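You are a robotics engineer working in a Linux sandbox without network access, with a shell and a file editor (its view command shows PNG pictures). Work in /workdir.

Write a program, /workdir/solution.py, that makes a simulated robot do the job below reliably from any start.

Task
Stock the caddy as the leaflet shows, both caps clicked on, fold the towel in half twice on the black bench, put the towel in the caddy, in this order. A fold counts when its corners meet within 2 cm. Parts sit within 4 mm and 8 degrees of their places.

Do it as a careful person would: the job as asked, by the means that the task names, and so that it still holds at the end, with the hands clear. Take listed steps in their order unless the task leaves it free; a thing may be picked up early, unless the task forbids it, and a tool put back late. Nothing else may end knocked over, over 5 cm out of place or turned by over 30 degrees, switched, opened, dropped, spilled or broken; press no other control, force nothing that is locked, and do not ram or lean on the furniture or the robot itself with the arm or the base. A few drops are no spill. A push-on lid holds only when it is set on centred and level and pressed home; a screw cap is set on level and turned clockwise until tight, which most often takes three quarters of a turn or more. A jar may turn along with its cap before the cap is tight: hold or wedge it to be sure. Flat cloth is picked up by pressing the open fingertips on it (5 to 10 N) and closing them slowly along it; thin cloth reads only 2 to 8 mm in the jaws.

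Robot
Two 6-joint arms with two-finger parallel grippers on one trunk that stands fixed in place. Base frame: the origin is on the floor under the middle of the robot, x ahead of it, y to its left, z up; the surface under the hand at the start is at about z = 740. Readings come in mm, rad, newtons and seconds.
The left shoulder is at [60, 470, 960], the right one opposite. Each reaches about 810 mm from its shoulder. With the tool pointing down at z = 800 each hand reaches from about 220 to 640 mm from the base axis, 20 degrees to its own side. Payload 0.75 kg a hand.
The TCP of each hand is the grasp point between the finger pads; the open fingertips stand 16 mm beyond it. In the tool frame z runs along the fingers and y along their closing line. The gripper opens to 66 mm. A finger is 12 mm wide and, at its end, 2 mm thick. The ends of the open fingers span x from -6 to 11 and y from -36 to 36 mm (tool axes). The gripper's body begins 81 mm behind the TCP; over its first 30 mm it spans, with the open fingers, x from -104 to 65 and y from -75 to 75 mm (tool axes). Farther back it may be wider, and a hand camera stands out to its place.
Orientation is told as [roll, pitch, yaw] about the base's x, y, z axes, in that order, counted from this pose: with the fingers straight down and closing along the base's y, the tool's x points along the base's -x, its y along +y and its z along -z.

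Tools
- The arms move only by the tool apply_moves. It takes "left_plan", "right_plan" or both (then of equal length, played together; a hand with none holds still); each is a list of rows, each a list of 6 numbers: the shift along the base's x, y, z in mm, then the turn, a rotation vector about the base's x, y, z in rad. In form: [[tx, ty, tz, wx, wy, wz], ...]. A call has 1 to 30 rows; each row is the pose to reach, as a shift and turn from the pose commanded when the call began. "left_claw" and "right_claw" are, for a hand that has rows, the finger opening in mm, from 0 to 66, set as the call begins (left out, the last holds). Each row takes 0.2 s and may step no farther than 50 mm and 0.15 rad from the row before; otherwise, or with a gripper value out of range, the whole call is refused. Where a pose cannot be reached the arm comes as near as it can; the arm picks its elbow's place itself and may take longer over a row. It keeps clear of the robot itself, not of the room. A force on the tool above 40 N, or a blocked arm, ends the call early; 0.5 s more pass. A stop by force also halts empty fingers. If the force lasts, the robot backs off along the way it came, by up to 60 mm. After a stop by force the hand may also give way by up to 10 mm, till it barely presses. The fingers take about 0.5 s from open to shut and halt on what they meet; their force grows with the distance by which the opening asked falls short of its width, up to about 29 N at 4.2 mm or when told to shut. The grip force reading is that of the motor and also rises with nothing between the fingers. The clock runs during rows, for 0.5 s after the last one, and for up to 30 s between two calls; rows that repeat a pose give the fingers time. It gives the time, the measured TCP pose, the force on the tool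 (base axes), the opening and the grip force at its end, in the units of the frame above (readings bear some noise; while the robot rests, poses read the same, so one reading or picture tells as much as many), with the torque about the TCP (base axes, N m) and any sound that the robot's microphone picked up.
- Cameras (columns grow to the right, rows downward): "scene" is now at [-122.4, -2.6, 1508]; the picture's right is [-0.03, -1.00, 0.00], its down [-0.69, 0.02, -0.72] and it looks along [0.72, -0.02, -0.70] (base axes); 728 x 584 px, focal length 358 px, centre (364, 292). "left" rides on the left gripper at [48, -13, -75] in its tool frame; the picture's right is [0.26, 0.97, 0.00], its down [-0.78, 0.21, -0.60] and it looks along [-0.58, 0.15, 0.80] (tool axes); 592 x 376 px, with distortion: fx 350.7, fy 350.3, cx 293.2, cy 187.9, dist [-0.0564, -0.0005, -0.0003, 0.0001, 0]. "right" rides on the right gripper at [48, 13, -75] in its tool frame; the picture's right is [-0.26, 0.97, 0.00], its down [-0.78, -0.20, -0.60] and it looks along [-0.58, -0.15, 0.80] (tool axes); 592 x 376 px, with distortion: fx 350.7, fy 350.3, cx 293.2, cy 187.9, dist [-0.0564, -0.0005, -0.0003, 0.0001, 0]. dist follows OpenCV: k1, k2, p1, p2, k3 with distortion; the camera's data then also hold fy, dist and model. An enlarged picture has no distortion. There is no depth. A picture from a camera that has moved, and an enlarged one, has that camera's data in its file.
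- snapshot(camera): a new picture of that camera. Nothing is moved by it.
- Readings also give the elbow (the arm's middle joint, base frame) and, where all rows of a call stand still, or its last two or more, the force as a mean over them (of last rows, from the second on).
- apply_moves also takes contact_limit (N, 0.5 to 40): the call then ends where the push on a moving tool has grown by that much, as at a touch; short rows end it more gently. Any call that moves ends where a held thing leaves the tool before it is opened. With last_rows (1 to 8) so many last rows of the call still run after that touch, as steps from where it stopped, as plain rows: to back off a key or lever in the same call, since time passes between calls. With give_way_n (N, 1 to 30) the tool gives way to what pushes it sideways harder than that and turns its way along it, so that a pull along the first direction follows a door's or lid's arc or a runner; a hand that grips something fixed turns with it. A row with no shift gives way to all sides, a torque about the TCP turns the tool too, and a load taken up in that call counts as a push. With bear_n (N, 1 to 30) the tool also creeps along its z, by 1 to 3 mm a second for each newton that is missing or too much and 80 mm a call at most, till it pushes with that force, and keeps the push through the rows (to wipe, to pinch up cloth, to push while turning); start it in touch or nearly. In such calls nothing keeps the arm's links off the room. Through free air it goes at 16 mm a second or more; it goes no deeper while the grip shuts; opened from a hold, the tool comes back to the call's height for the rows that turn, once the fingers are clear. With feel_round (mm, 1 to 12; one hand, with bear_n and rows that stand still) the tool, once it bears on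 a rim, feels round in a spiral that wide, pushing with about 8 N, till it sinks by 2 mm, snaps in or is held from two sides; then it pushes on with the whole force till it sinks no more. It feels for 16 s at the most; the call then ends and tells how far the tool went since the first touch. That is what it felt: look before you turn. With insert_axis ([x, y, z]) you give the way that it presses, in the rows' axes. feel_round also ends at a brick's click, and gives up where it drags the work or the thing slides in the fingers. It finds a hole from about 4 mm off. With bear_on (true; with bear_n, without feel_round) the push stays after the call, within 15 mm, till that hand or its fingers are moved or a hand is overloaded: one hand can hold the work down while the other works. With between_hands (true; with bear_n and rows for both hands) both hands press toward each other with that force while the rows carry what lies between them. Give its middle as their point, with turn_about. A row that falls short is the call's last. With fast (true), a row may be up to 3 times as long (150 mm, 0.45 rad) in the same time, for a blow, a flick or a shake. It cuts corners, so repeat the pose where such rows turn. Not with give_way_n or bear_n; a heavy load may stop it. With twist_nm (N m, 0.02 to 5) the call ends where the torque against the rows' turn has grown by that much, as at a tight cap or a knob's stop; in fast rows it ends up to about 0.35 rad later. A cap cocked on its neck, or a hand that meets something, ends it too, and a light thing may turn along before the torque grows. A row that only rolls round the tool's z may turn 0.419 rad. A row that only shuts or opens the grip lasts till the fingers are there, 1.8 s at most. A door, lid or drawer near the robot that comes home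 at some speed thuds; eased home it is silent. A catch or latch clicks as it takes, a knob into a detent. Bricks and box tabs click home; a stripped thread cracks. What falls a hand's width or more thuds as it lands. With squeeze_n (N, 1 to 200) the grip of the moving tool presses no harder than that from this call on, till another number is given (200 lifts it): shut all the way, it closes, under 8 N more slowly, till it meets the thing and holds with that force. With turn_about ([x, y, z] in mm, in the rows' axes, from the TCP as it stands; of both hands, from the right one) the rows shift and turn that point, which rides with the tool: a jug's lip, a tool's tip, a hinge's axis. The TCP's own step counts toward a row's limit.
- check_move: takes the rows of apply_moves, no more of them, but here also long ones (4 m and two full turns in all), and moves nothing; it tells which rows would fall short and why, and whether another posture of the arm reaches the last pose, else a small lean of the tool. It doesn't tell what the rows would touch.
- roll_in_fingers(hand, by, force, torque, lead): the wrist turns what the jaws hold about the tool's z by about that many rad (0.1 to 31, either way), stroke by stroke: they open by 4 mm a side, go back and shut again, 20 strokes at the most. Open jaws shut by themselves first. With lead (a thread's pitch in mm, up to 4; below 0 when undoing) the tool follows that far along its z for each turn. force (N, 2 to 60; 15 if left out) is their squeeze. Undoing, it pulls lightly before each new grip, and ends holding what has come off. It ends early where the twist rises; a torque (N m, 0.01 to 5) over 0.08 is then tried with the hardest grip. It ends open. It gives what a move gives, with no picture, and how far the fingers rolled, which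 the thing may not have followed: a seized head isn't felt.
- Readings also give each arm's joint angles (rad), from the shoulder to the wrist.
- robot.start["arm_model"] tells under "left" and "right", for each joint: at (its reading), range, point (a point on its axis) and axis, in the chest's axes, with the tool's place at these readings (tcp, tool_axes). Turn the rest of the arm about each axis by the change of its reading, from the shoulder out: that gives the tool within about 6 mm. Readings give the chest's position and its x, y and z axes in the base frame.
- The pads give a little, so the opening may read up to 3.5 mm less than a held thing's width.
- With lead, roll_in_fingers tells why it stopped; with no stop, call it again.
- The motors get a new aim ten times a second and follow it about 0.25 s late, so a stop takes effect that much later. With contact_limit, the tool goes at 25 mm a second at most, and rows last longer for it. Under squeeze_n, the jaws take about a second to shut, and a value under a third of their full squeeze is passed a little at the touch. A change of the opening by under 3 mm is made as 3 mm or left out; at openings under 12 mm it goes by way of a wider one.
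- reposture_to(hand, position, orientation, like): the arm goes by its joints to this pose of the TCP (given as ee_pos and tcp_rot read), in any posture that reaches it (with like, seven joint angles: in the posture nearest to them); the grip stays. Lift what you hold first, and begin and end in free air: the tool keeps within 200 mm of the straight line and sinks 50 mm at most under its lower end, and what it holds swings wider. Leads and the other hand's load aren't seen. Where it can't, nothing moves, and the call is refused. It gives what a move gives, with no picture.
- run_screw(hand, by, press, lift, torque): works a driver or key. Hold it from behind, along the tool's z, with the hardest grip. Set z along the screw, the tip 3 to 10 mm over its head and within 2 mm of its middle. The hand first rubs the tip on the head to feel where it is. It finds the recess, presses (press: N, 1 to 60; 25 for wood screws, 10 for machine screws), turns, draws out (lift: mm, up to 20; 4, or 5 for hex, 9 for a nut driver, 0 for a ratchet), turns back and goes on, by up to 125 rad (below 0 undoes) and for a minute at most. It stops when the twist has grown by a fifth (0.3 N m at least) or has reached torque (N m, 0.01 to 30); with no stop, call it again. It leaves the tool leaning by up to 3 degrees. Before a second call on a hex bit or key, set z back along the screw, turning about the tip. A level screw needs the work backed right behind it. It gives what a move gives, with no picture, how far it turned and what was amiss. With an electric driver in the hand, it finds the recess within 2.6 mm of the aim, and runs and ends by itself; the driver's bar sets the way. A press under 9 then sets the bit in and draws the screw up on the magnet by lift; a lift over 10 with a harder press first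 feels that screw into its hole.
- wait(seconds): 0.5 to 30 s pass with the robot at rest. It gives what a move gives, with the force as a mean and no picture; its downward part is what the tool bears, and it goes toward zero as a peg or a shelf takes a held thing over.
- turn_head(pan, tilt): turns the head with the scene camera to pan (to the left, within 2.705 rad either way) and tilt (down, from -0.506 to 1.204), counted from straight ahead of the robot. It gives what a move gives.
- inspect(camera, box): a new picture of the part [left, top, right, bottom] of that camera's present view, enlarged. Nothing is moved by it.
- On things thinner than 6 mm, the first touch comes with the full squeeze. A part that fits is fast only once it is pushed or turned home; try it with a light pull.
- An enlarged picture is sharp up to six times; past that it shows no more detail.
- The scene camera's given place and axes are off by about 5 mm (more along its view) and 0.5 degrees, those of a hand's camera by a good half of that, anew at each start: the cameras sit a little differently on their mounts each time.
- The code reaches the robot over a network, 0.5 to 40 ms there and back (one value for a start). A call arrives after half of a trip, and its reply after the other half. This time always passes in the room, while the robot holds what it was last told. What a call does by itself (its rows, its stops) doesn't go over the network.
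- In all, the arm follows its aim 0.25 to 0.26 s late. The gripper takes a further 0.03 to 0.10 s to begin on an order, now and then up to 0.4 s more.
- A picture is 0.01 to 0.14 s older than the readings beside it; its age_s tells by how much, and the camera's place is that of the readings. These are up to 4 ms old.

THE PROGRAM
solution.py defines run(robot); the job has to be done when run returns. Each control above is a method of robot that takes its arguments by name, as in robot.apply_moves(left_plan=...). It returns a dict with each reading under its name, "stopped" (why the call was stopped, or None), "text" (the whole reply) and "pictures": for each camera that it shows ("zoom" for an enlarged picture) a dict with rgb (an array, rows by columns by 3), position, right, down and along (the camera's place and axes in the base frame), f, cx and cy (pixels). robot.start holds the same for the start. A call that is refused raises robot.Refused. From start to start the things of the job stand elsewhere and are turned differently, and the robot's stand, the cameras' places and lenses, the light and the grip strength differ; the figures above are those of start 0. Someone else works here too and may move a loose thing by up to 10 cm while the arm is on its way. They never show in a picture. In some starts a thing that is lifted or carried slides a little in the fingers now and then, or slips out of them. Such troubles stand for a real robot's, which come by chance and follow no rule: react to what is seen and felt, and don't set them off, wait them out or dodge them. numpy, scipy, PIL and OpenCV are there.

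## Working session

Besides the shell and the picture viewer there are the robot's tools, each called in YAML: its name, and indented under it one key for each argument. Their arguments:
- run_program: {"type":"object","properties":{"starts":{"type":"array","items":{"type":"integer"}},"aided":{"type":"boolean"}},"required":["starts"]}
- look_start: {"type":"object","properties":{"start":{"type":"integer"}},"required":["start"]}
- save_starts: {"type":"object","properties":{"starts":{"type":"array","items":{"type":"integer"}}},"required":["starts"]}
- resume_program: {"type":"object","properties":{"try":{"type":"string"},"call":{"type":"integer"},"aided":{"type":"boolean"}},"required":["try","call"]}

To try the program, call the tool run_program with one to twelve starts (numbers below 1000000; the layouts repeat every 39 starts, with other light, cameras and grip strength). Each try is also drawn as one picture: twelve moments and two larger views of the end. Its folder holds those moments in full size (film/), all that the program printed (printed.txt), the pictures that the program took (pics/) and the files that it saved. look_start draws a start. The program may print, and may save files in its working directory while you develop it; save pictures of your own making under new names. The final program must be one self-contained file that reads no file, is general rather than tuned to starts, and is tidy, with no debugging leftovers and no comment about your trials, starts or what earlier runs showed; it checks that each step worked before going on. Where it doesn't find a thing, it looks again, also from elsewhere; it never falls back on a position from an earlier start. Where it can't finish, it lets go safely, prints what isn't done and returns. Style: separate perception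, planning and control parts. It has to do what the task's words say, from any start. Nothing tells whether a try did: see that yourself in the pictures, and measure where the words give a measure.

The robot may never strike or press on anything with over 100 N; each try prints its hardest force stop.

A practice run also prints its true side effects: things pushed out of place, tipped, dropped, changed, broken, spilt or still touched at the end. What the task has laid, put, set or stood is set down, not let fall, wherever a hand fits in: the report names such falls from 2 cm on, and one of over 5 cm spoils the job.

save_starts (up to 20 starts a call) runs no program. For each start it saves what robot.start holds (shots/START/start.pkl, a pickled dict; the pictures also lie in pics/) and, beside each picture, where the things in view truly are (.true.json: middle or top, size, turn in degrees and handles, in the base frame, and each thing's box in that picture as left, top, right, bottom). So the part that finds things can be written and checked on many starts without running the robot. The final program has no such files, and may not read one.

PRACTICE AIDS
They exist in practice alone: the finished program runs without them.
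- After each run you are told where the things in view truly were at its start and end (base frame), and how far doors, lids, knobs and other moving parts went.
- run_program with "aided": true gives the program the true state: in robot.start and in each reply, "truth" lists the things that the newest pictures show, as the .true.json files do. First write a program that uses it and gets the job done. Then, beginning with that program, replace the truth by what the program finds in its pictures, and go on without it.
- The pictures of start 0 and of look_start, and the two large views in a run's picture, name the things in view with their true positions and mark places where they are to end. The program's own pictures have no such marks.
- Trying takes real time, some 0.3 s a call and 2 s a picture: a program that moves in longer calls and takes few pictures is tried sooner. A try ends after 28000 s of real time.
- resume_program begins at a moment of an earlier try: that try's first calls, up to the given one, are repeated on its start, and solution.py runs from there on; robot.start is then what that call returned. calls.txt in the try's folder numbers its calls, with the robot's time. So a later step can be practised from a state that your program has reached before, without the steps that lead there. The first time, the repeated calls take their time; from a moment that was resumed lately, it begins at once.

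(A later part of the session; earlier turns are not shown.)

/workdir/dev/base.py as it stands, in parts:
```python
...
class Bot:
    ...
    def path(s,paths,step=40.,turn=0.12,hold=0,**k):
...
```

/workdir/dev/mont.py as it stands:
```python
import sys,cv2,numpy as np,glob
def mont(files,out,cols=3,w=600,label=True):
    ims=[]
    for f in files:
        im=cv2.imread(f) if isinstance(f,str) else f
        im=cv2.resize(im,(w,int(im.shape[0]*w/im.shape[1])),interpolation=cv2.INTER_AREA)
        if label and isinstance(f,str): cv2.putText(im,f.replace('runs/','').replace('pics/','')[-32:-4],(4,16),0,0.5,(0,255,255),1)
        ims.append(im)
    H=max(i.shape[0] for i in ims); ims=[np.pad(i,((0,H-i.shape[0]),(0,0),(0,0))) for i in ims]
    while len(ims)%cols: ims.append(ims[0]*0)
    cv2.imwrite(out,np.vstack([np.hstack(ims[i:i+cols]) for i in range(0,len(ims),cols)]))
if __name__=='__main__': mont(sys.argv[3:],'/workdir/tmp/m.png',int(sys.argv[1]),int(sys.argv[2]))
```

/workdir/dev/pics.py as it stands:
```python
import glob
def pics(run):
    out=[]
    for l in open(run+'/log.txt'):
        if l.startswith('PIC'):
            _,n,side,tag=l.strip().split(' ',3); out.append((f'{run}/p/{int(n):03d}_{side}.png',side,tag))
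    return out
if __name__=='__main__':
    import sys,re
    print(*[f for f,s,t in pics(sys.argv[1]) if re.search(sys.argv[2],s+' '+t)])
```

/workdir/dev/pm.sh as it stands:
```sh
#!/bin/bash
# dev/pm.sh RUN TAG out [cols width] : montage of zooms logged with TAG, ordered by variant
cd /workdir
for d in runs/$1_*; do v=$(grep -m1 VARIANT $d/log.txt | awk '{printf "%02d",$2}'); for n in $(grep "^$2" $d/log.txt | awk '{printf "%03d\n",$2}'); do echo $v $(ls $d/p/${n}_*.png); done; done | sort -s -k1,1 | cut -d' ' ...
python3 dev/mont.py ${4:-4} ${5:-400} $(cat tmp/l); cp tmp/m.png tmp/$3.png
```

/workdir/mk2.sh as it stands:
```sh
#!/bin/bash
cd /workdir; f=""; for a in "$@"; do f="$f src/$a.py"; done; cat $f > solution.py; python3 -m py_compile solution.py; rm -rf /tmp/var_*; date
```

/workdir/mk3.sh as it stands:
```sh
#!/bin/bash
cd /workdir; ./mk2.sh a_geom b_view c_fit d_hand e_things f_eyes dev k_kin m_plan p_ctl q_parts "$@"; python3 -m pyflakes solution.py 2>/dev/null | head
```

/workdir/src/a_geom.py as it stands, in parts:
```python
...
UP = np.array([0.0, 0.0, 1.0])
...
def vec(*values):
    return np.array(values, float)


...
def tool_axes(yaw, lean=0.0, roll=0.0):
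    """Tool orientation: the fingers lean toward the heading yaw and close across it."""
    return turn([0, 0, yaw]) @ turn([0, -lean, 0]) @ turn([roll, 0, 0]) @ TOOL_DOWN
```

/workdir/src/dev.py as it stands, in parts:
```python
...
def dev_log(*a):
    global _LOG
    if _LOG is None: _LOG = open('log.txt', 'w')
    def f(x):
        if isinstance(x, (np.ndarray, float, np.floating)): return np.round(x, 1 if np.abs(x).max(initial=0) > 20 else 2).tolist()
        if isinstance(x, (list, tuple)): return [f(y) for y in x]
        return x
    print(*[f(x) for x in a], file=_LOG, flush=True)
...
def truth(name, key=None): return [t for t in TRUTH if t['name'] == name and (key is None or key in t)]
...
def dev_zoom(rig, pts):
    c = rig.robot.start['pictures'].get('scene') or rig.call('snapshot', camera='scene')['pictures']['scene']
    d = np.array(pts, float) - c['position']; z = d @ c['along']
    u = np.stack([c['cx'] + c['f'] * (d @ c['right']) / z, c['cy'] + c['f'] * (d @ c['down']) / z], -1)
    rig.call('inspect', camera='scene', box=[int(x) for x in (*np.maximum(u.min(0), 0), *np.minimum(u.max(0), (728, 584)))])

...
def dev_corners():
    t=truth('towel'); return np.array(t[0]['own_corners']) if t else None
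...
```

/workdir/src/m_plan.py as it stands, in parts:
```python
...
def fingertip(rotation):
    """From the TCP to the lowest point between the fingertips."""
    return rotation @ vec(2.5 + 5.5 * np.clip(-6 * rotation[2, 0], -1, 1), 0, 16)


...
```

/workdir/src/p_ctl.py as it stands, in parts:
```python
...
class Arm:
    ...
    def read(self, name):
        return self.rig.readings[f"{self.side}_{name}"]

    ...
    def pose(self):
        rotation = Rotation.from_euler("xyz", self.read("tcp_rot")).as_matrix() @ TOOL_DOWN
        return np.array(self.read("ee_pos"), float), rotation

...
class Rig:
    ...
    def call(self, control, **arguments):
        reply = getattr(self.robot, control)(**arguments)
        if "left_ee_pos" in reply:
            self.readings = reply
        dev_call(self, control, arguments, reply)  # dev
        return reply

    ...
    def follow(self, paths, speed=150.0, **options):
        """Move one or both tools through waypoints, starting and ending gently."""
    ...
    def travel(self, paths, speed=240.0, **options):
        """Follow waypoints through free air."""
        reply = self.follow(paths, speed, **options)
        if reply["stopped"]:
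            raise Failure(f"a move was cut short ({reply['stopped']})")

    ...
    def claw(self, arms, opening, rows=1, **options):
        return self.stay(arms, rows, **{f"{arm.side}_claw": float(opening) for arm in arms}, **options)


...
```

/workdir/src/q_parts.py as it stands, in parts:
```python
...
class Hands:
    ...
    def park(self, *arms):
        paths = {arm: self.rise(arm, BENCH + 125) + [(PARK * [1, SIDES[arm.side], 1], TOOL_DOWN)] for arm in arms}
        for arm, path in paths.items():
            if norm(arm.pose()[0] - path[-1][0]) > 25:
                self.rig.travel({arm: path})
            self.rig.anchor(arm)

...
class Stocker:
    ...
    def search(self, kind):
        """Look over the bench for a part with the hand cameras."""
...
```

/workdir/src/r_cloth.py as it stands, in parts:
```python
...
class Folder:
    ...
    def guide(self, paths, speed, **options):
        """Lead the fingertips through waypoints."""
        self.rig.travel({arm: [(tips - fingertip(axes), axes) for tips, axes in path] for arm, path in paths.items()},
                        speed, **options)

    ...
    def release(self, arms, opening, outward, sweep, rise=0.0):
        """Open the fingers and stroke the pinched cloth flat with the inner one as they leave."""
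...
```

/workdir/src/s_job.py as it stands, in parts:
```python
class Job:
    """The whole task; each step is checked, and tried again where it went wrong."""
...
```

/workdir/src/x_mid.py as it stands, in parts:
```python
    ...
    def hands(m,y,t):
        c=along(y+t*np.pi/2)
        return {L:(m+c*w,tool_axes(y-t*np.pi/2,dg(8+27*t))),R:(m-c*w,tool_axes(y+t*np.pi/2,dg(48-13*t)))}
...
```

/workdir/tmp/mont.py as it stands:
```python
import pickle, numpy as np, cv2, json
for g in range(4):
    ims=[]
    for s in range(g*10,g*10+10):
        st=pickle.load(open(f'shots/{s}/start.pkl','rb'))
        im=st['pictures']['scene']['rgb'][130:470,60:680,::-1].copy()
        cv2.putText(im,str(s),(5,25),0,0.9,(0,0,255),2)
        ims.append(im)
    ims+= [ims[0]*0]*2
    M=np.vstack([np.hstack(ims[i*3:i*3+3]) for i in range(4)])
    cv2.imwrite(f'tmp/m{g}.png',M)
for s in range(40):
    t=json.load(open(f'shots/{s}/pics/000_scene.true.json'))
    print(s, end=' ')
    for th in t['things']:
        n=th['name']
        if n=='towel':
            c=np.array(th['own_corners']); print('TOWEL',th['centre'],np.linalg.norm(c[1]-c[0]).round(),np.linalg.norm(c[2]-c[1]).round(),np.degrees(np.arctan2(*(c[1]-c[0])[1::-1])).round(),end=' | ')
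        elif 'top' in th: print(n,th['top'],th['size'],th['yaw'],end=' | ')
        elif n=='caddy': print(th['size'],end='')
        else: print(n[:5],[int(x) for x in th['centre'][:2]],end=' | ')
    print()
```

```bash
cd /workdir && for s in 30 3; do echo == $s; awk '/RES stocked/{f=1} /RES F1|RES FAIL/{if(f)exit} f' runs/045_start$s/log.txt | cut -c1-330 | grep -v "^settled\|^track"; done
```

```text
== 30
RES stocked 394 412 310
towel [407.5, -22.9, 746.0] 411.4 311.0 0.99 corners [256.0, 183.9] [256.5, -218.3] [550.5, -224.2] [550.5, 172.4] true [[253.0, 180.0, 743.0], [255.0, -222.0, 743.0], [552.0, -230.0, 743.0], [550.0, 172.0, 743.0]]
 # 381 400.6 apply L [549.3, 134.1, 772.8] F [-0.1, -1.2, 1.5] op 39.8 R [551.8, -192.8, 774.4] F [-3.2, -2.4, 3.4] op 40.0 {'left_claw': 40.0, 'right_claw': 40.0} 
 # 382 401.3 apply L [546.6, 135.7, 766.5] F [15.5, -10.9, -4.8] op 39.8 R [552.8, -192.3, 776.2] F [-6.7, -4.3, 2.2] op 40.0  
 # 383 402.3 apply L [547.2, 138.1, 772.2] F [7.0, -5.3, -4.4] op 39.8 R [552.9, -192.5, 775.3] F [12.1, 7.3, -4.3] op 40.0  
edge left [552.2, 139.7, 746.0] d 1.33
edge right [554.5, -195.0, 746.0] d 0.54
RES sh 1.3 0.5
 # 386 404.9 apply L [399.5, 150.6, 772.8] F [1.0, 0.4, 3.0] op 53.8 R [406.8, -210.9, 776.0] F [1.0, 0.6, 2.7] op 54.0 {'left_claw': 54.0, 'right_claw': 54.0} 
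 # 387 405.7 apply L [397.9, 152.3, 770.9] F [5.1, -6.2, -2.7] op 53.8  
 # 388 406.4 apply L [398.2, 152.8, 771.4] F [6.5, -6.4, -4.9] op 53.8  
edge left [399.8, 170.2, 746.0] d -1.26
edge right [405.4, -227.1, 746.0] d -1.92
 # 391 407.3 apply L [399.5, 152.2, 774.7] F [0.9, -2.7, -5.4] op 53.8 R [406.5, -208.0, 773.5] F [-6.2, -5.3, 3.4] op 54.0  
 # 392 408.0 apply L [401.0, 150.2, 775.1] F [-0.3, 1.6, -0.6] op 53.8  
 # 393 408.8 apply L [401.1, 150.1, 775.0] F [-1.3, 0.9, 2.4] op 53.8  
 # 394 409.7 apply L [398.0, 152.9, 760.8] F [-3.8, 4.1, 11.7] op 53.8 R [407.6, -207.2, 763.3] F [0.5, -0.2, 2.4] op 54.0  
 # 395 411.2 apply L [398.1, 152.8, 760.9] F [-1.7, 1.5, 7.5] op 53.5 R [408.7, -206.2, 759.2] F [-2.6, -1.6, 10.7] op 53.5 {'bear_n': 5, 'insert_axis': [0.0, 0.0, -1.0]} 
pressed [-0.92, 1.12, -2.1] [2.49, 2.38, -3.8]
 # 396 417.0 apply L [397.5, 151.1, 760.8] F [-2.5, 3.0, 8.3] op 13.0 R [409.0, -205.5, 758.7] F [0.4, 0.0, 8.3] op 6.0 {'squeeze_n': 6, 'bear_n': 5, 'insert_axis': [0.0, 0.0, -1.0], 'left_claw': 0.0, 'right_claw': 0.0} 
 # 397 417.9 apply L [398.1, 150.7, 760.6] F [1.8, -2.4, 8.8] op 11.2 R [409.0, -205.5, 758.7] F [-1.5, -0.8, 8.3] op 4.5 {'left_claw': 0.0, 'right_claw': 0.0, 'squeeze_n': 200, 'bear_n': 5, 'insert_axis': [0.0, 0.0, -1.0]} 
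 # 398 419.1 apply L [394.8, 153.9, 779.8] F [6.4, -6.6, -4.6] op 10.8 R [405.0, -205.6, 780.4] F [-0.5, 0.2, -4.2] op 4.5  
RES op 10.8 4.5
 # 399 419.8 repos L [396.0, 152.6, 781.3] F [2.1, -2.7, -4.5] op 10.8 {'hand': 'left'} 
 # 400 420.5 repos R [409.1, -201.8, 783.3] F [-1.3, 1.0, -4.0] op 4.5 {'hand': 'right'} 
 # 401 424.5 apply L [512.1, 327.9, 906.3] F [8.3, -5.2, -2.8] op 9.5 R [514.0, -27.5, 904.6] F [-11.2, -11.5, -1.1] op 4.2  
 # 402 428.6 apply L [357.5, 326.6, 760.1] F [3.6, -0.8, 3.9] op 9.0 R [359.0, -27.2, 760.5] F [1.8, 0.4, 4.6] op 4.5  
 # 403 429.7 apply L [357.6, 326.8, 760.4] F [1.5, 1.2, 1.3] op 23.0 R [362.5, -27.2, 763.4] F [3.2, 1.5, 6.3] op 22.5 {'left_claw': 24.0, 'right_claw': 24.0} 
 # 404 431.3 apply L [324.2, 326.0, 785.0] F [4.2, -3.1, -7.1] op 24.0 R [327.0, -27.4, 786.8] F [2.9, 9.0, -5.7] op 23.5  
 # 405 432.6 apply L [322.8, 325.9, 819.2] F [3.1, -2.8, -3.8] op 59.8 R [325.2, -28.8, 819.3] F [1.7, 3.9, -5.1] op 59.5 {'left_claw': 60.0, 'right_claw': 60.0} 
 # 406 438.0 apply L [339.8, 478.5, 1030.3] F [-5.3, -0.3, -4.0] op 60.0  
 # 407 443.3 apply R [339.4, -479.6, 1029.7] F [-5.8, 0.9, -3.6] op 59.5  
towel [394.8, 326.0, 764.0] 364.4 183.3 0.28 corners [289.3, 486.7] [335.2, 138.2] [471.2, 178.1] [478.1, 418.8] true [[297.0, 496.0, 743.0], [465.0, 185.0, 743.0], [470.0, 175.0, 748.0], [490.0, 423.0, 747.0]]
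RES is 364 183
== 3
RES stocked 370 422 301
towel [367.5, -21.7, 746.0] 415.2 307.6 0.98 corners [229.6, 194.3] [218.1, -205.9] [493.3, -235.6] [522.3, 160.2] true [[236.0, 194.0, 743.0], [201.0, -206.0, 743.0], [496.0, -241.0, 743.0], [531.0, 159.0, 743.0]]
 # 391 376.5 apply L [527.4, 113.6, 775.6] F [-2.6, 1.6, 2.9] op 40.6 R [498.6, -203.4, 777.5] F [0.1, 0.4, 3.3] op 40.6 {'left_claw': 40.0, 'right_claw': 40.0} 
 # 392 377.2 apply L [527.1, 113.8, 777.5] F [-3.4, 1.9, -2.0] op 40.6 R [497.8, -204.5, 778.7] F [-8.0, -4.7, 0.6] op 40.6  
 # 393 377.9 apply L [530.5, 114.5, 781.1] F [-5.2, 2.9, -0.7] op 40.6 R [500.7, -206.7, 778.7] F [-4.8, -1.7, -1.1] op 40.6  
edge left [532.5, 117.9, 746.0] d 1.77
edge right [500.5, -208.1, 746.0] d 0.67
RES sh 1.8 0.7
 # 396 380.5 apply L [380.6, 139.9, 775.7] F [1.3, -0.3, 2.7] op 54.6 R [360.3, -211.3, 775.5] F [0.4, 1.1, 3.0] op 54.2 {'left_claw': 54.0, 'right_claw': 54.0} 
 # 397 381.3 apply L [380.2, 141.8, 775.5] F [4.6, -5.4, -2.9] op 54.6  
edge left [383.4, 162.7, 746.0] d 1.27
edge right [359.2, -229.5, 746.0] d -1.29
 # 400 382.1 apply L [381.3, 144.2, 773.1] F [5.3, -5.6, -3.6] op 54.6 R [360.7, -212.2, 771.1] F [-3.0, -3.3, 2.7] op 54.2  
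 # 401 382.8 apply R [362.8, -210.5, 772.6] F [-3.1, -3.1, -1.8] op 54.2  
 # 402 383.6 apply R [361.2, -210.1, 772.7] F [6.0, 5.6, -4.9] op 54.2  
 # 403 384.5 apply L [380.8, 144.9, 761.0] F [-2.0, 0.8, 3.0] op 54.6 R [360.3, -210.9, 762.8] F [0.0, 0.4, 3.1] op 54.2  
 # 404 386.0 apply L [381.3, 144.9, 759.2] F [-5.1, 4.2, 9.8] op 54.2 R [360.6, -210.7, 759.7] F [-2.4, -2.4, 10.8] op 54.2 {'bear_n': 5, 'insert_axis': [0.0, 0.0, -1.0]} 
pressed [0.07, 0.59, -3.8] [-0.57, 0.46, -3.3]
 # 405 391.3 apply L [384.4, 144.4, 758.8] F [-0.8, 0.7, 8.4] op 10.5 R [362.2, -210.5, 760.1] F [-1.8, -2.1, 8.4] op 11.7 {'squeeze_n': 6, 'bear_n': 5, 'insert_axis': [0.0, 0.0, -1.0], 'left_claw': 0.0, 'right_claw': 0.0} 
 # 406 392.7 apply L [383.9, 144.3, 758.9] F [-0.7, 0.5, 8.8] op 3.9 R [362.5, -210.3, 760.5] F [-2.0, -1.1, 7.1] op 3.9 {'left_claw': 0.0, 'right_claw': 0.0, 'squeeze_n': 200, 'bear_n': 5, 'insert_axis': [0.0, 0.0, -1.0]} 
 # 407 393.8 apply L [379.9, 144.8, 779.0] F [1.0, -1.7, -5.1] op 3.9 R [360.6, -211.9, 782.8] F [0.7, 0.5, -4.2] op 3.9  
RES op 3.9 3.9
 # 408 394.5 repos L [383.9, 140.6, 783.1] F [0.5, -0.8, -4.8] op 3.9 {'hand': 'left'} 
 # 409 395.2 repos R [363.9, -209.6, 785.0] F [-0.6, -1.4, -3.9] op 3.9 {'hand': 'right'} 
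 # 410 399.4 apply L [526.1, 323.8, 905.8] F [0.7, -1.4, 3.7] op 3.5 R [520.2, -30.9, 904.5] F [-11.7, -13.6, -2.5] op 3.9  
 # 411 403.0 apply L [369.5, 323.5, 760.2] F [3.4, -2.0, 4.0] op 3.5 R [365.7, -30.4, 761.2] F [2.0, 3.3, 3.9] op 3.9  
 # 412 404.1 apply L [367.8, 324.9, 759.1] F [0.6, 1.0, 0.8] op 23.8 R [368.3, -30.9, 765.2] F [0.8, -1.0, 7.4] op 23.0 {'left_claw': 24.0, 'right_claw': 24.0} 
 # 413 405.7 apply L [334.7, 324.2, 784.1] F [2.8, -2.2, -6.2] op 23.8 R [333.4, -31.4, 787.4] F [3.9, 7.8, -5.9] op 23.8  
 # 414 407.0 apply L [333.2, 320.7, 819.3] F [2.2, -2.5, -5.2] op 59.7 R [331.1, -32.3, 820.5] F [2.2, 6.0, -5.4] op 59.7 {'left_claw': 60.0, 'right_claw': 60.0} 
 # 415 412.3 apply L [340.3, 480.0, 1029.1] F [-6.2, -0.1, -3.6] op 59.7  
 # 416 417.6 apply R [339.2, -479.7, 1030.2] F [-6.1, 1.0, -4.0] op 59.7  
towel [436.6, 151.4, 752.0] 410.1 151.4 0.45 corners [398.7, 354.6] [328.0, -29.1] [454.2, -56.2] [513.7, 344.6] true [[529.0, 347.0, 743.0], [435.0, -34.0, 743.0], [465.0, -60.0, 743.0], [535.0, 329.0, 748.0]]
RES is 410 151
```

```bash
cd /workdir && python3 - <<'EOF'
import glob,json,sys
sys.path.insert(0,'dev')
from common import *
ims=[]
for r,ns in (('045_start30',(380,389,390,408,409)),('045_start3',(390,398,399,417,418))):
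    for f in sorted(glob.glob(f'runs/{r}/p/*.png')):
        if int(f.split('/')[-1][:3]) in ns: ims.append(cv2.imread(f)); print(f)
mont(ims,'tmp/m.png',5,400)
EOF
```

```text
runs/045_start30/p/380_zoom.png
runs/045_start30/p/389_left.png
runs/045_start30/p/390_right.png
runs/045_start30/p/408_zoom.png
runs/045_start30/p/409_zoom.png
runs/045_start3/p/390_zoom.png
runs/045_start3/p/398_left.png
runs/045_start3/p/399_right.png
runs/045_start3/p/417_zoom.png
runs/045_start3/p/418_zoom.png
```

View /workdir/tmp/m.png

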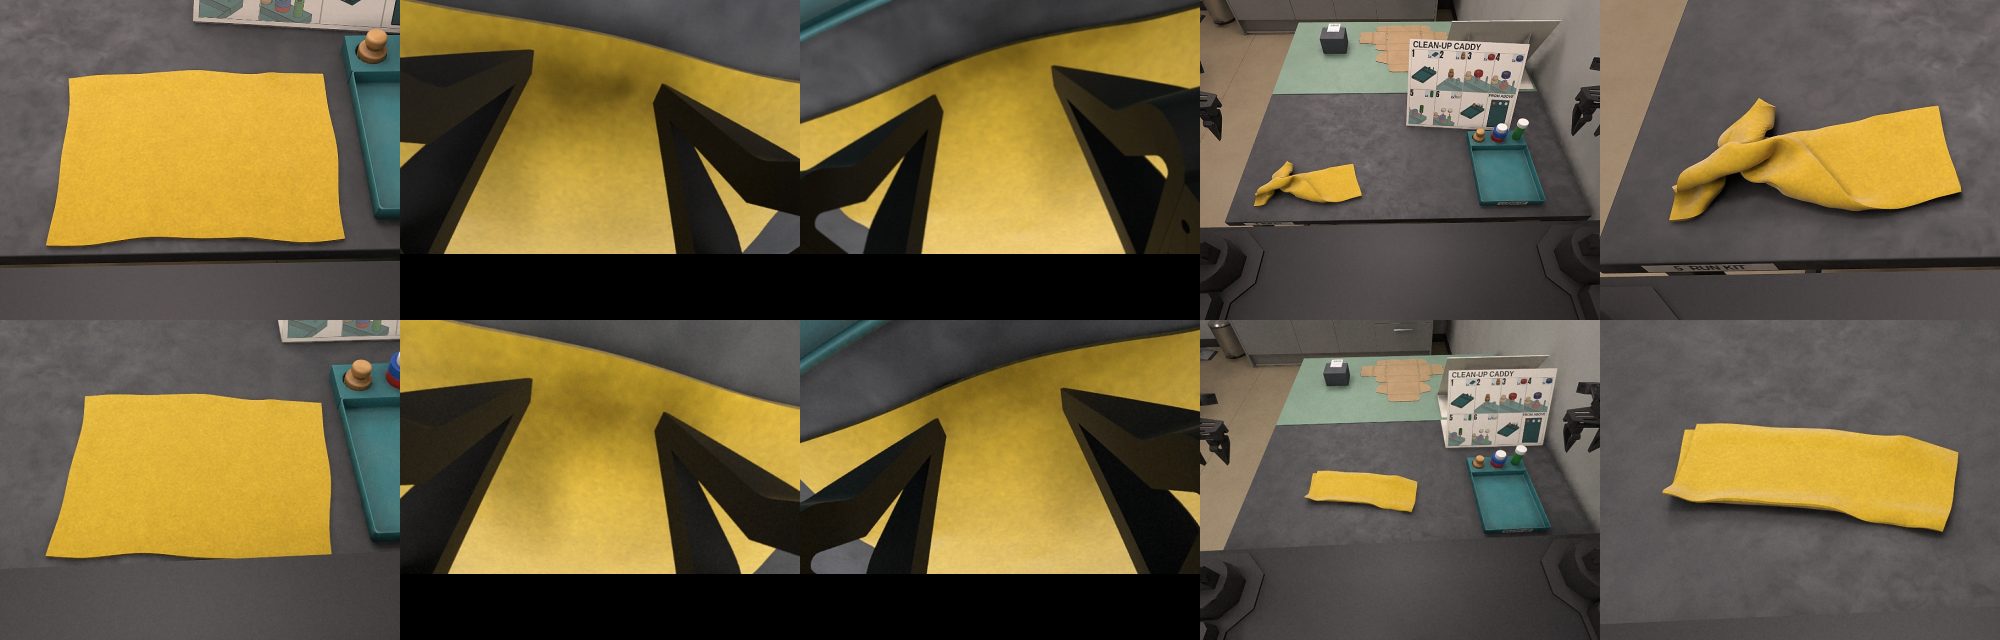

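```bash
cd /workdir && cat src/x_pk.py | head -60; grep -h "^RES" runs/043_*/log.txt | head -30; python3 - <<'EOF'
import glob,re,numpy as np
ops=[]
for f in glob.glob('runs/04[345]_*/log.txt'):
    for l in open(f):
        if l.startswith('RES op') and len(l.split())==4: ops+=map(float,l.split()[2:])
print(np.histogram(ops,[0,1.5,3,4,5,6,7,8,9,10,12,20]))
EOF
```

```text
dg=np.radians; X=vec(1,0,0); Y=vec(0,1,0)
def clear2(rig):
    L=rig.left; k=0
    rig.call('snapshot',camera='scene')
    for t in sorted([t for t in TRUTH if 'size' in t and 'centre' in t and t['name'] not in('caddy','leaflet')],key=lambda t:-t['size'][2]):
        c=np.array(t['centre'])
        if 315<c[0]<560 and c[1]<385:
            r=tool_axes(0); g=at_height(c,740+max(20,t['size'][2]-15)); h=vec(400+70*k,490,g[2]+1); k+=1
            rig.follow({L:[(g+90*UP,r),(g,r)]},left_claw=66,speed=240); rig.claw([L],0,2)
            rig.follow({L:[(g+75*UP,r),(h+75*UP,r),(h,r)]},speed=240); rig.claw([L],66,1); rig.move(L,h+80*UP,speed=240)
def fold1(rig,y0,off,t0,t1,top=12,extra=25,xc=370):
    A=list(rig.arms.values()); L,R=rig.left,rig.right; sg={L:1,R:-1}
    rig.follow({a:[(vec(380,SIDES[a.side]*300,930),tool_axes(0))] for a in A},speed=240)
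    C=corners(rig); mid={L:(C[0]+C[3])/2,R:(C[1]+C[2])/2}; n=unit(mid[L]-mid[R]); yaw=heading(n)-np.pi/2
    S={a:(mid[a]-sg[a]*n*16+off*X,tool_axes(yaw-sg[a]*np.pi/2)) for a in A}
    if not pinch(rig,S,54,9): return
    tips(rig,{a:[(at_height(S[a][0],900),S[a][1])] for a in A},speed=80)
    w=norm(S[L][0]-S[R][0])/2
    lay(rig,{a:(vec(xc,y0+sg[a]*w,0),turn([0,-dg(t0),0])@tool_axes(-sg[a]*np.pi/2)) for a in A},135,-X,dg(t1),740,top,extra)
    away(rig,A,-X); C=corners(rig); dev_zoom(rig,[[300,y0+240,740],[300,y0-240,740],[540,y0+240,760],[540,y0-240,760]])
    dev_log('RES F1',(C[3]-C[0])[:2],(C[2]-C[1])[:2],'at',C[0],C[1]); return C
def need_lean(arm,p,yaw,roll=0,most=0.955):
    for l in np.arange(0,1,0.02):
        r=tool_axes(yaw,l,roll)
        if arm.chain.stretch(p-TIP(r),r)<most: break
    return l
def fold2(rig,C,op=60,reach=46,inset=55,rho=6,rise=90,end=12,back=20):
    L=rig.left; n=unit(C[0]+C[3]-C[1]-C[2]); d=np.cross(UP,n); y=heading(n)-np.pi/2
    e=(C[0]+C[3])/2+d*inset; t=(C[1]+C[2])/2+d*inset
    r=turn(np.cross(UP,n)*dg(rho))@tool_axes(y)
    if not pinch(rig,{L:(e+n*(op/2-reach),r)},op,12,top=750): return
    p=L.pose()[0]+TIP(r); E=at_height(t+n*(reach+back),758+end); P=[]; lean=need_lean(L,E,y)
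    for s in np.linspace(.05,1,20):
        q=p+(E-p)*s; q[2]=np.interp(s,[0,.2,.5,.88,1],[p[2],750+rise,750+rise,758+end+4,758+end]); P.append((q,tool_axes(y,lean*s)))
    tips(rig,{L:P},speed=90)
    rig.claw([L],30,2)
    p,r=L.pose(); rig.follow({L:[(p-n*30,r),(p-n*30+60*UP,r)]},speed=60)
    away(rig,[L],X*0); H=corners(rig); m=H.mean(0); dev_zoom(rig,[m+[-190,240,-20],m+[-190,-40,-20],m+[40,240,20],m+[40,-40,20]])
    dev_log('RES F2',round(lean,2),spread(H),(H-H[1])[[0,2,3],:2],'at',H[1]); return H,n
def straddle(rig,H,n,op,depth,force,slow,lean=0):
    R=rig.right; u=unit(n+np.cross(UP,n)); K=H.mean(0); r=tool_axes(heading(u),dg(lean))
    rig.follow({R:[(at_height(K,900),r)]},speed=240)
    G=at_height(K+u*depth,746)-TIP(r)
    rig.follow({R:[(G+50*UP,r),(G+28*UP,r)]},right_claw=op); rig.settle({R:(G+28*UP,r)})
    rig.follow({R:[(G-4*UP,r)]},speed=60); rig.stay([R],4,bear_n=force,insert_axis=[0,0,-1]); T=R.pose()[0]; rig.call('snapshot',camera='right')
    rig.claw([R],0,8,bear_n=force,squeeze_n=slow,insert_axis=[0,0,-1]); rig.claw([R],0,1,squeeze_n=200); rig.call('snapshot',camera='right')
    P=R.pose()[0]; rig.follow({R:[(P+[0,0,40],r)]},speed=60); rig.anchor(R)
    Q=corners(rig)-R.pose()[0]-TIP(r); dev_log('RES str',(T-G).round(),'op',R.opening,(Q@np.array([u,np.cross(UP,u),UP]).T).round()); rig.call('snapshot',camera='right')
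    return u,r
RES 5 22
RES op 3.6 3.9
RES 36
RES op 3.9 4.5
RES 36
RES op 3.6 4.5
RES 36
RES op 3.6 4.8
RES 32
RES op 3.6 3.9
RES 33
RES op 3.6 4.8
RES 36
RES op 3.9 4.5
RES 37
RES op 3.6 4.2
RES 34
RES op 3.9 4.2
RES 35
RES op 3.6 4.5
RES 36
RES op 3.9 4.5
RES 36
RES op 3.6 4.5
RES 37
RES op 3.6 6.6
RES 37
RES op 3.6 4.5
RES 35
RES 9 22
(array([  3,   0,  60, 212,  42,  24,   1,   0,   0,   2,   0]), array([ 0. ,  1.5,  3. ,  4. ,  5. ,  6. ,  7. ,  8. ,  9. , 10. , 12. ,
       20. ]))
```

```bash
cd /workdir && for f in runs/043_*/log.txt; do grep -h "^RES" $f | awk -v f=$f 'NR==1{h=$0} /RES op/{o=$0; getline; if ($2>45 || $2<25 || substr(o,8)+0>6.9 || substr(o,12)+0>6.9) print f,h,"|",o,"|",$0}'; done; cat src/x_e.py
```

```text
runs/043_start101/log.txt RES 9 22 | RES op 4.8 6.1 | RES 48
runs/043_start140/log.txt RES 5 0 | RES op 0.0 4.0 | RES MISS
runs/043_start15/log.txt RES 14 0 | RES op 6.0 4.1 | RES 22
runs/043_start15/log.txt RES 14 0 | RES op 3.9 4.1 | RES 23
runs/043_start15/log.txt RES 14 0 | RES op 3.9 3.7 | RES 24
runs/043_start15/log.txt RES 14 0 | RES op 3.9 5.8 | RES 21
runs/043_start15/log.txt RES 14 0 | RES op 4.4 6.0 | RES 21
runs/043_start15/log.txt RES 14 0 | RES op 4.1 4.1 | RES 21
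runs/043_start15/log.txt RES 14 0 | RES op 3.9 6.2 | RES 22
runs/043_start15/log.txt RES 14 0 | RES op 4.4 4.4 | RES 21
runs/043_start15/log.txt RES 14 0 | RES op 4.1 5.8 | RES 21
runs/043_start15/log.txt RES 14 0 | RES op 6.9 6.2 | RES 87
runs/043_start23/log.txt RES 9 22 | RES op 0.7 4.5 | RES MISS
runs/043_start23/log.txt RES 9 22 | RES op 7.3 4.5 | RES 32
runs/043_start27/log.txt RES 14 0 | RES op 5.5 4.0 | RES 22
runs/043_start27/log.txt RES 14 0 | RES op 5.7 4.0 | RES 24
runs/043_start27/log.txt RES 14 0 | RES op 4.2 4.4 | RES 23
runs/043_start27/log.txt RES 14 0 | RES op 5.9 4.0 | RES 23
runs/043_start40/log.txt RES 9 0 | RES op 6.4 4.2 | RES 99
VV=[(9,0),(5,0),(3,0),(14,0),(9,22),(5,22)]
def run(robot):
    force,yaw0=VV[variant(len(VV),'e')]; dev_log('RES',force,yaw0)
    job=Job(robot); rig=job.rig; F=job.folder; arms=list(rig.arms.values()); rng=np.random.default_rng(int(robot.start['left_ee_pos'][0]*10))
    for a in arms: rig.anchor(a)
    way=Pinch(54,force,0,0,0,1.5)
    def raised():
        t=truth('towel')[0]; return t['top_z'] if 'size' in t else t['centre'][2]
    def up(h,**o): rig.travel({a:[(a.pose()[0]+h*UP,a.pose()[1])] for a in arms},120,**o)
    def geo():
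        C=dev_corners(); return {rig.left:(C[0],C[3]),rig.right:(C[1],C[2])} if C[0][1]>C[1][1] else {rig.right:(C[0],C[3]),rig.left:(C[1],C[2])}
    rig.call('snapshot',camera='scene'); dev_log(truth('towel'))
    for k in range(14):
      try:
        spots={}
        for a,(p,q) in geo().items():
            if p[0]>q[0]: p,q=q,p
            ahead=unit((q-p)*[1,1,0]); inward=SIDES[a.side]*np.cross(ahead,UP)
            tips=at_height((p+q)/2+(18+rng.uniform(0,6))*inward+rng.uniform(-3,3)*ahead,747)
            spots[a]=tips,a.chain.leaning(tips,heading(inward)-SIDES[a.side]*np.radians(yaw0))
        F.hover(spots,54)
        try: F.pinch(spots,way)
        except Failure: dev_log('RES MISS')
        ops=[a.opening for a in arms]
        for a in arms: rig.call('inspect',camera=a.side,box=[196,90,396,250]); dev_log('PICP',rig.calls,k,a.side)
        up(-12); rig.claw(arms,50,2); up(75)
        rig.call('snapshot',camera='scene'); t=truth('towel')[0]; dev_log('RES',round(t['top_z']-740)); dev_log('CYC',k,ops,t['centre'][2],t['top_z'],t['lies_open'])
        if t['top_z']>805:
            dev_log('RES STUCK',k); dev_log('PICS',rig.calls)
            for a in arms: rig.call('inspect',camera=a.side,box=[146,60,446,300]); dev_log('PICT',rig.calls)
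            for amp in (25,45):
                rig.send({a:[(a.aim[0]+amp*(i%2)*UP,a.aim[1]) for i in range(1,9)] for a in arms},fast=True)
                t=truth('towel')[0]; dev_log('RES shake',t['centre'][2],t['top_z'])
            up(100); t=truth('towel')[0]; dev_log('RES high',t['centre'][2],t['top_z'])
            break
        G=geo(); s=-1 if sum((p+q)[0] for p,q in G.values())/4>450 else 1
        spots={}
        for a,(p,q) in G.items():
            if p[0]>q[0]: p,q=q,p
            ahead=unit((q-p)*[1,1,0]); inward=SIDES[a.side]*np.cross(ahead,UP)
            tips=at_height((p+q)/2+s*75*ahead+40*inward,745); spots[a]=tips,a.chain.leaning(tips+s*40*along(0)*(s>0),heading(inward))
        F.guide({a:[(t+45*UP,x),(t,x)] for a,(t,x) in spots.items()},200)
        pr=dict(bear_n=3,insert_axis=DOWN); rig.stay(arms,2,**pr)
        rig.send({a:[(a.aim[0]+s*9*i*along(0),a.aim[1]) for i in range(1,8)] for a in arms},**pr)
        up(45)
        for a in arms: rig.anchor(a)
      except (Failure,robot.Refused) as e:
        dev_log('RES FAIL',str(e)[:50]); break
```

```bash
cd /workdir && cat src/x_k.py; grep -H "^RES op" runs/04[45]_*/log.txt | awk 'NF==4 && ($3>6.5||$4>6.5)'; python3 - <<'EOF'
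import glob,re,json,numpy as np
R=[]
for f in sorted(glob.glob('runs/04[45]_*/log.txt')+glob.glob('runs/03[78]_*/log.txt')):
    L=open(f).read()
    m=re.search(r'RES F1 (\[.*?\]) (\[.*?\])',L); o=re.findall(r'RES op ([\d.]+) ([\d.]+)',L)
    if m: R.append([*json.loads(m[1]),*json.loads(m[2]),*map(float,o[-1])])
R=np.array(R); R=R[(abs(R[:,0]-8)<10)&(abs(R[:,2]-8)<10)]
print(len(R),R.mean(0).round(1),R.std(0).round(1)); print(np.corrcoef(R.T).round(2))
EOF
```

```text
CL=[0]
def clear2(rig):
    L=rig.left; k=0
    rig.call('snapshot',camera='scene')
    for t in sorted([t for t in TRUTH if 'size' in t and 'centre' in t and t['name'] in NAMES.values()],key=lambda t:-t['size'][2]):
        c=np.array(t['centre'])
        if 270<c[0]<570 and c[1]<435:
            r=tool_axes(0); g=at_height(c,740+max(22,t['size'][2]-15)); h=vec(345+60*CL[0],515-0*CL[0],g[2]+1); k+=1; CL[0]+=1
            rig.follow({L:[(g+90*UP,r),(g,r)]},left_claw=66,speed=240); rig.claw([L],0,2)
            rig.follow({L:[(g+75*UP,r),(h+75*UP,r),(h,r)]},speed=240); rig.claw([L],66,1); rig.move(L,h+80*UP,speed=240)
    return k
def setup(robot):
    rig=Rig(robot); eyes=Eyes(rig); hands=Hands(rig,eyes); st=Stocker(rig,eyes,hands); fo=Folder(rig,eyes,hands,st)
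    for a in rig.arms.values(): rig.anchor(a)
    for _ in range(4):
        if not clear2(rig): break
    st.survey(); t=fo.see(1); C=dev_corners(); d=at_height(C.mean(0)-np.mean([t.corner(a,b) for a in(1,-1) for b in(1,-1)],0),0)
    for a in rig.arms.values(): a.offset.learn(t.middle,t.middle+d)
    T=truth('caddy','top')
    if T: st.arm.offset.learn(st.caddy.origin,at_height(T[0]['top'],740))
    return rig,st,fo,t
def report(tag):
    H=dev_corners(); dev_log('RES',tag,dev_spread(H),(H-H[1])[[0,2,3],:2].round())
def run(robot):
  try:
    v=variant(len(VARS),'k'); dev_log('VARIANT',v); P.update(VARS[v]); dev_log('RES',*[x for k,x in VARS[v].items() if k not in B or B[k]!=x])
    for k,x in VARS[v].items():
        if '.' in k: setattr(globals()[k.split('.')[0]+'_PINCH'],k.split('.')[1],x)
    END_PINCH.least=STACK_PINCH.least=1.5
    rig,st,fo,t=setup(robot)
    fo.fold_lengthwise(t); t=fo.see(2); D=dev_corners(); dev_log('RES F1',(D[3]-D[0])[:2],(D[2]-D[1])[:2])
    fo.fold_across(t); t=fo.see(4); report('F2'); dev_log('PIC2',rig.calls)
    job(rig,st,fo,t)
  except Exception:
    import traceback; dev_log('RES ERR',traceback.format_exc()[-300:])
runs/045_start30/log.txt:RES op 10.8 4.5
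runs/045_start34/log.txt:RES op 10.8 6.2
34 [  8.4 -12.2   7.1 -11.5   4.6   4.5] [2.4 1.4 3.1 1.8 1.2 0.6]
[[ 1.   -0.04 -0.02 -0.13  0.19  0.22]
 [-0.04  1.   -0.27  0.57  0.09  0.28]
 [-0.02 -0.27  1.    0.01 -0.41 -0.63]
 [-0.13  0.57  0.01  1.    0.1   0.07]
 [ 0.19  0.09 -0.41  0.1   1.    0.43]
 [ 0.22  0.28 -0.63  0.07  0.43  1.  ]]
```

```bash
cd /workdir && cat > src/x_u.py <<'EOF'
X=vec(1,0,0); Y=vec(0,1,0)
def run(robot):
    job=Job(robot); rig=job.rig; F=job.folder; L,R=rig.left,rig.right
    def show(tag):
        dev_zoom(rig,[[250,480,740],[250,-80,740],[560,480,800],[560,-80,800]]); dev_log('PICU',rig.calls)
        rig.call('snapshot',camera='left'); dev_log('PICU',rig.calls)
        D=dev_corners(); dev_log('RES',tag,(D[3]-D[0])[:2],(D[2]-D[1])[:2],D[0],truth('towel')[0]['top_z'],L.read('force'))
    show('laid')
    rig.claw([L],24,2)
    p,r=L.pose(); rig.travel({L:[(p-22*X,r),(p-30*X+15*UP,r)]},110)
    show('stroked')
    tips=L.pose()[0]+fingertip(r); r2=tool_axes(-np.pi/2,0.7)
    F.guide({L:[(tips+30*X,r2)]},80); show('turned')
    for k in range(3):
        p,r=L.pose(); rig.follow({L:[(p+25*Y+5*UP,r)]},60); show('pull')
    F.release([R],24,-X,22); job.hands.park(L); show('end')
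EOF
./mk3.sh r_cloth x_v s_job x_u; grep -n "^402\|^ *402" runs/045_start30/calls.txt | cut -c1-200; sed -n '400,404p' runs/045_start30/calls.txt | cut -c1-150
```

```text
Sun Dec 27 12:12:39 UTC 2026
402:402 428.6 s apply_moves
400 420.5 s reposture_to
401 424.5 s apply_moves
402 428.6 s apply_moves
403 429.7 s apply_moves
404 431.3 s apply_moves
```

resume_program:
  try: "045_start30"
  call: 402
  aided: true

```text
start 30: the program ran to its end; ended at 452 s after 37 calls; force stops 0; side effects: none; picture: runs/046_start30/film.png
truly, at the start (base frame, mm): round brush middle [310.0, 410.0, 768.0], turned 26.0 degrees; red tape roll middle [675.0, 265.0, 749.0], turned -99.0 degrees; blue tape roll middle [539.0, 311.0, 749.0], turned -87.0 degrees; waste bag roll middle [588.0, 238.0, 770.0], turned -40.0 degrees; peg cap middle [346.0, 257.0, 748.0], turned 78.0 degrees; peg cap middle [390.0, 355.0, 748.0], turned 82.0 degrees; towel middle [406.0, -28.0, 743.0], its own corners [[253.0, 180.0, 743.0], [255.0, -222.0, 743.0], [552.0, -230.0, 743.0], [550.0, 172.0, 743.0]], 100% lying open; black bench top [564.0, -30.0, 740.0], turned 0.0 degrees; caddy top [410.0, -375.0, 744.0], turned -90.0 degrees; caddy middle [448.0, -375.0, 790.0], turned -90.0 degrees
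truly, at the end (base frame, mm): round brush middle [571.0, -304.0, 780.0], turned -61.0 degrees; red tape roll middle [573.0, -379.0, 779.0], turned 167.0 degrees; blue tape roll middle [573.0, -380.0, 798.0], turned -178.0 degrees; waste bag roll middle [572.0, -449.0, 800.0], turned -146.0 degrees; peg cap middle [572.0, -379.0, 818.0], turned 6.0 degrees; peg cap middle [572.0, -449.0, 840.0], turned -26.0 degrees; towel middle [432.0, 141.0, 747.0], its own corners [[463.0, 349.0, 743.0], [505.0, -46.0, 743.0], [507.0, -56.0, 748.0], [495.0, 341.0, 743.0]], 52% lying open; black bench top [564.0, -30.0, 740.0], turned 0.0 degrees; caddy top [410.0, -375.0, 744.0], turned -90.0 degrees; caddy middle [448.0, -375.0, 790.0], turned -90.0 degrees
```

```bash
cd /workdir && grep -h "^RES" runs/046_*/log.txt | cut -c1-200; dev/pm.sh 046 PICU u 4 480
```

```text
RES laid [9.0, -8.0] [3.0, -10.0] [481.0, 354.0, 743.0] 765.0 [3.3, -0.5, 4.4]
RES stroked [32.0, -8.0] [3.0, -11.0] [463.0, 349.0, 743.0] 769.0 [2.9, -0.8, -7.5]
RES turned [32.0, -8.0] [2.0, -11.0] [463.0, 349.0, 743.0] 770.0 [1.9, -1.6, 3.0]
RES pull [32.0, -8.0] [2.0, -11.0] [463.0, 349.0, 743.0] 770.0 [3.7, -0.7, -7.1]
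RES pull [32.0, -8.0] [2.0, -11.0] [463.0, 349.0, 743.0] 770.0 [2.7, -0.2, -7.9]
RES pull [32.0, -8.0] [2.0, -11.0] [463.0, 349.0, 743.0] 770.0 [-1.8, -2.3, -6.5]
RES end [32.0, -8.0] [2.0, -10.0] [463.0, 349.0, 743.0] 770.0 [-1.3, -1.4, -1.8]
```

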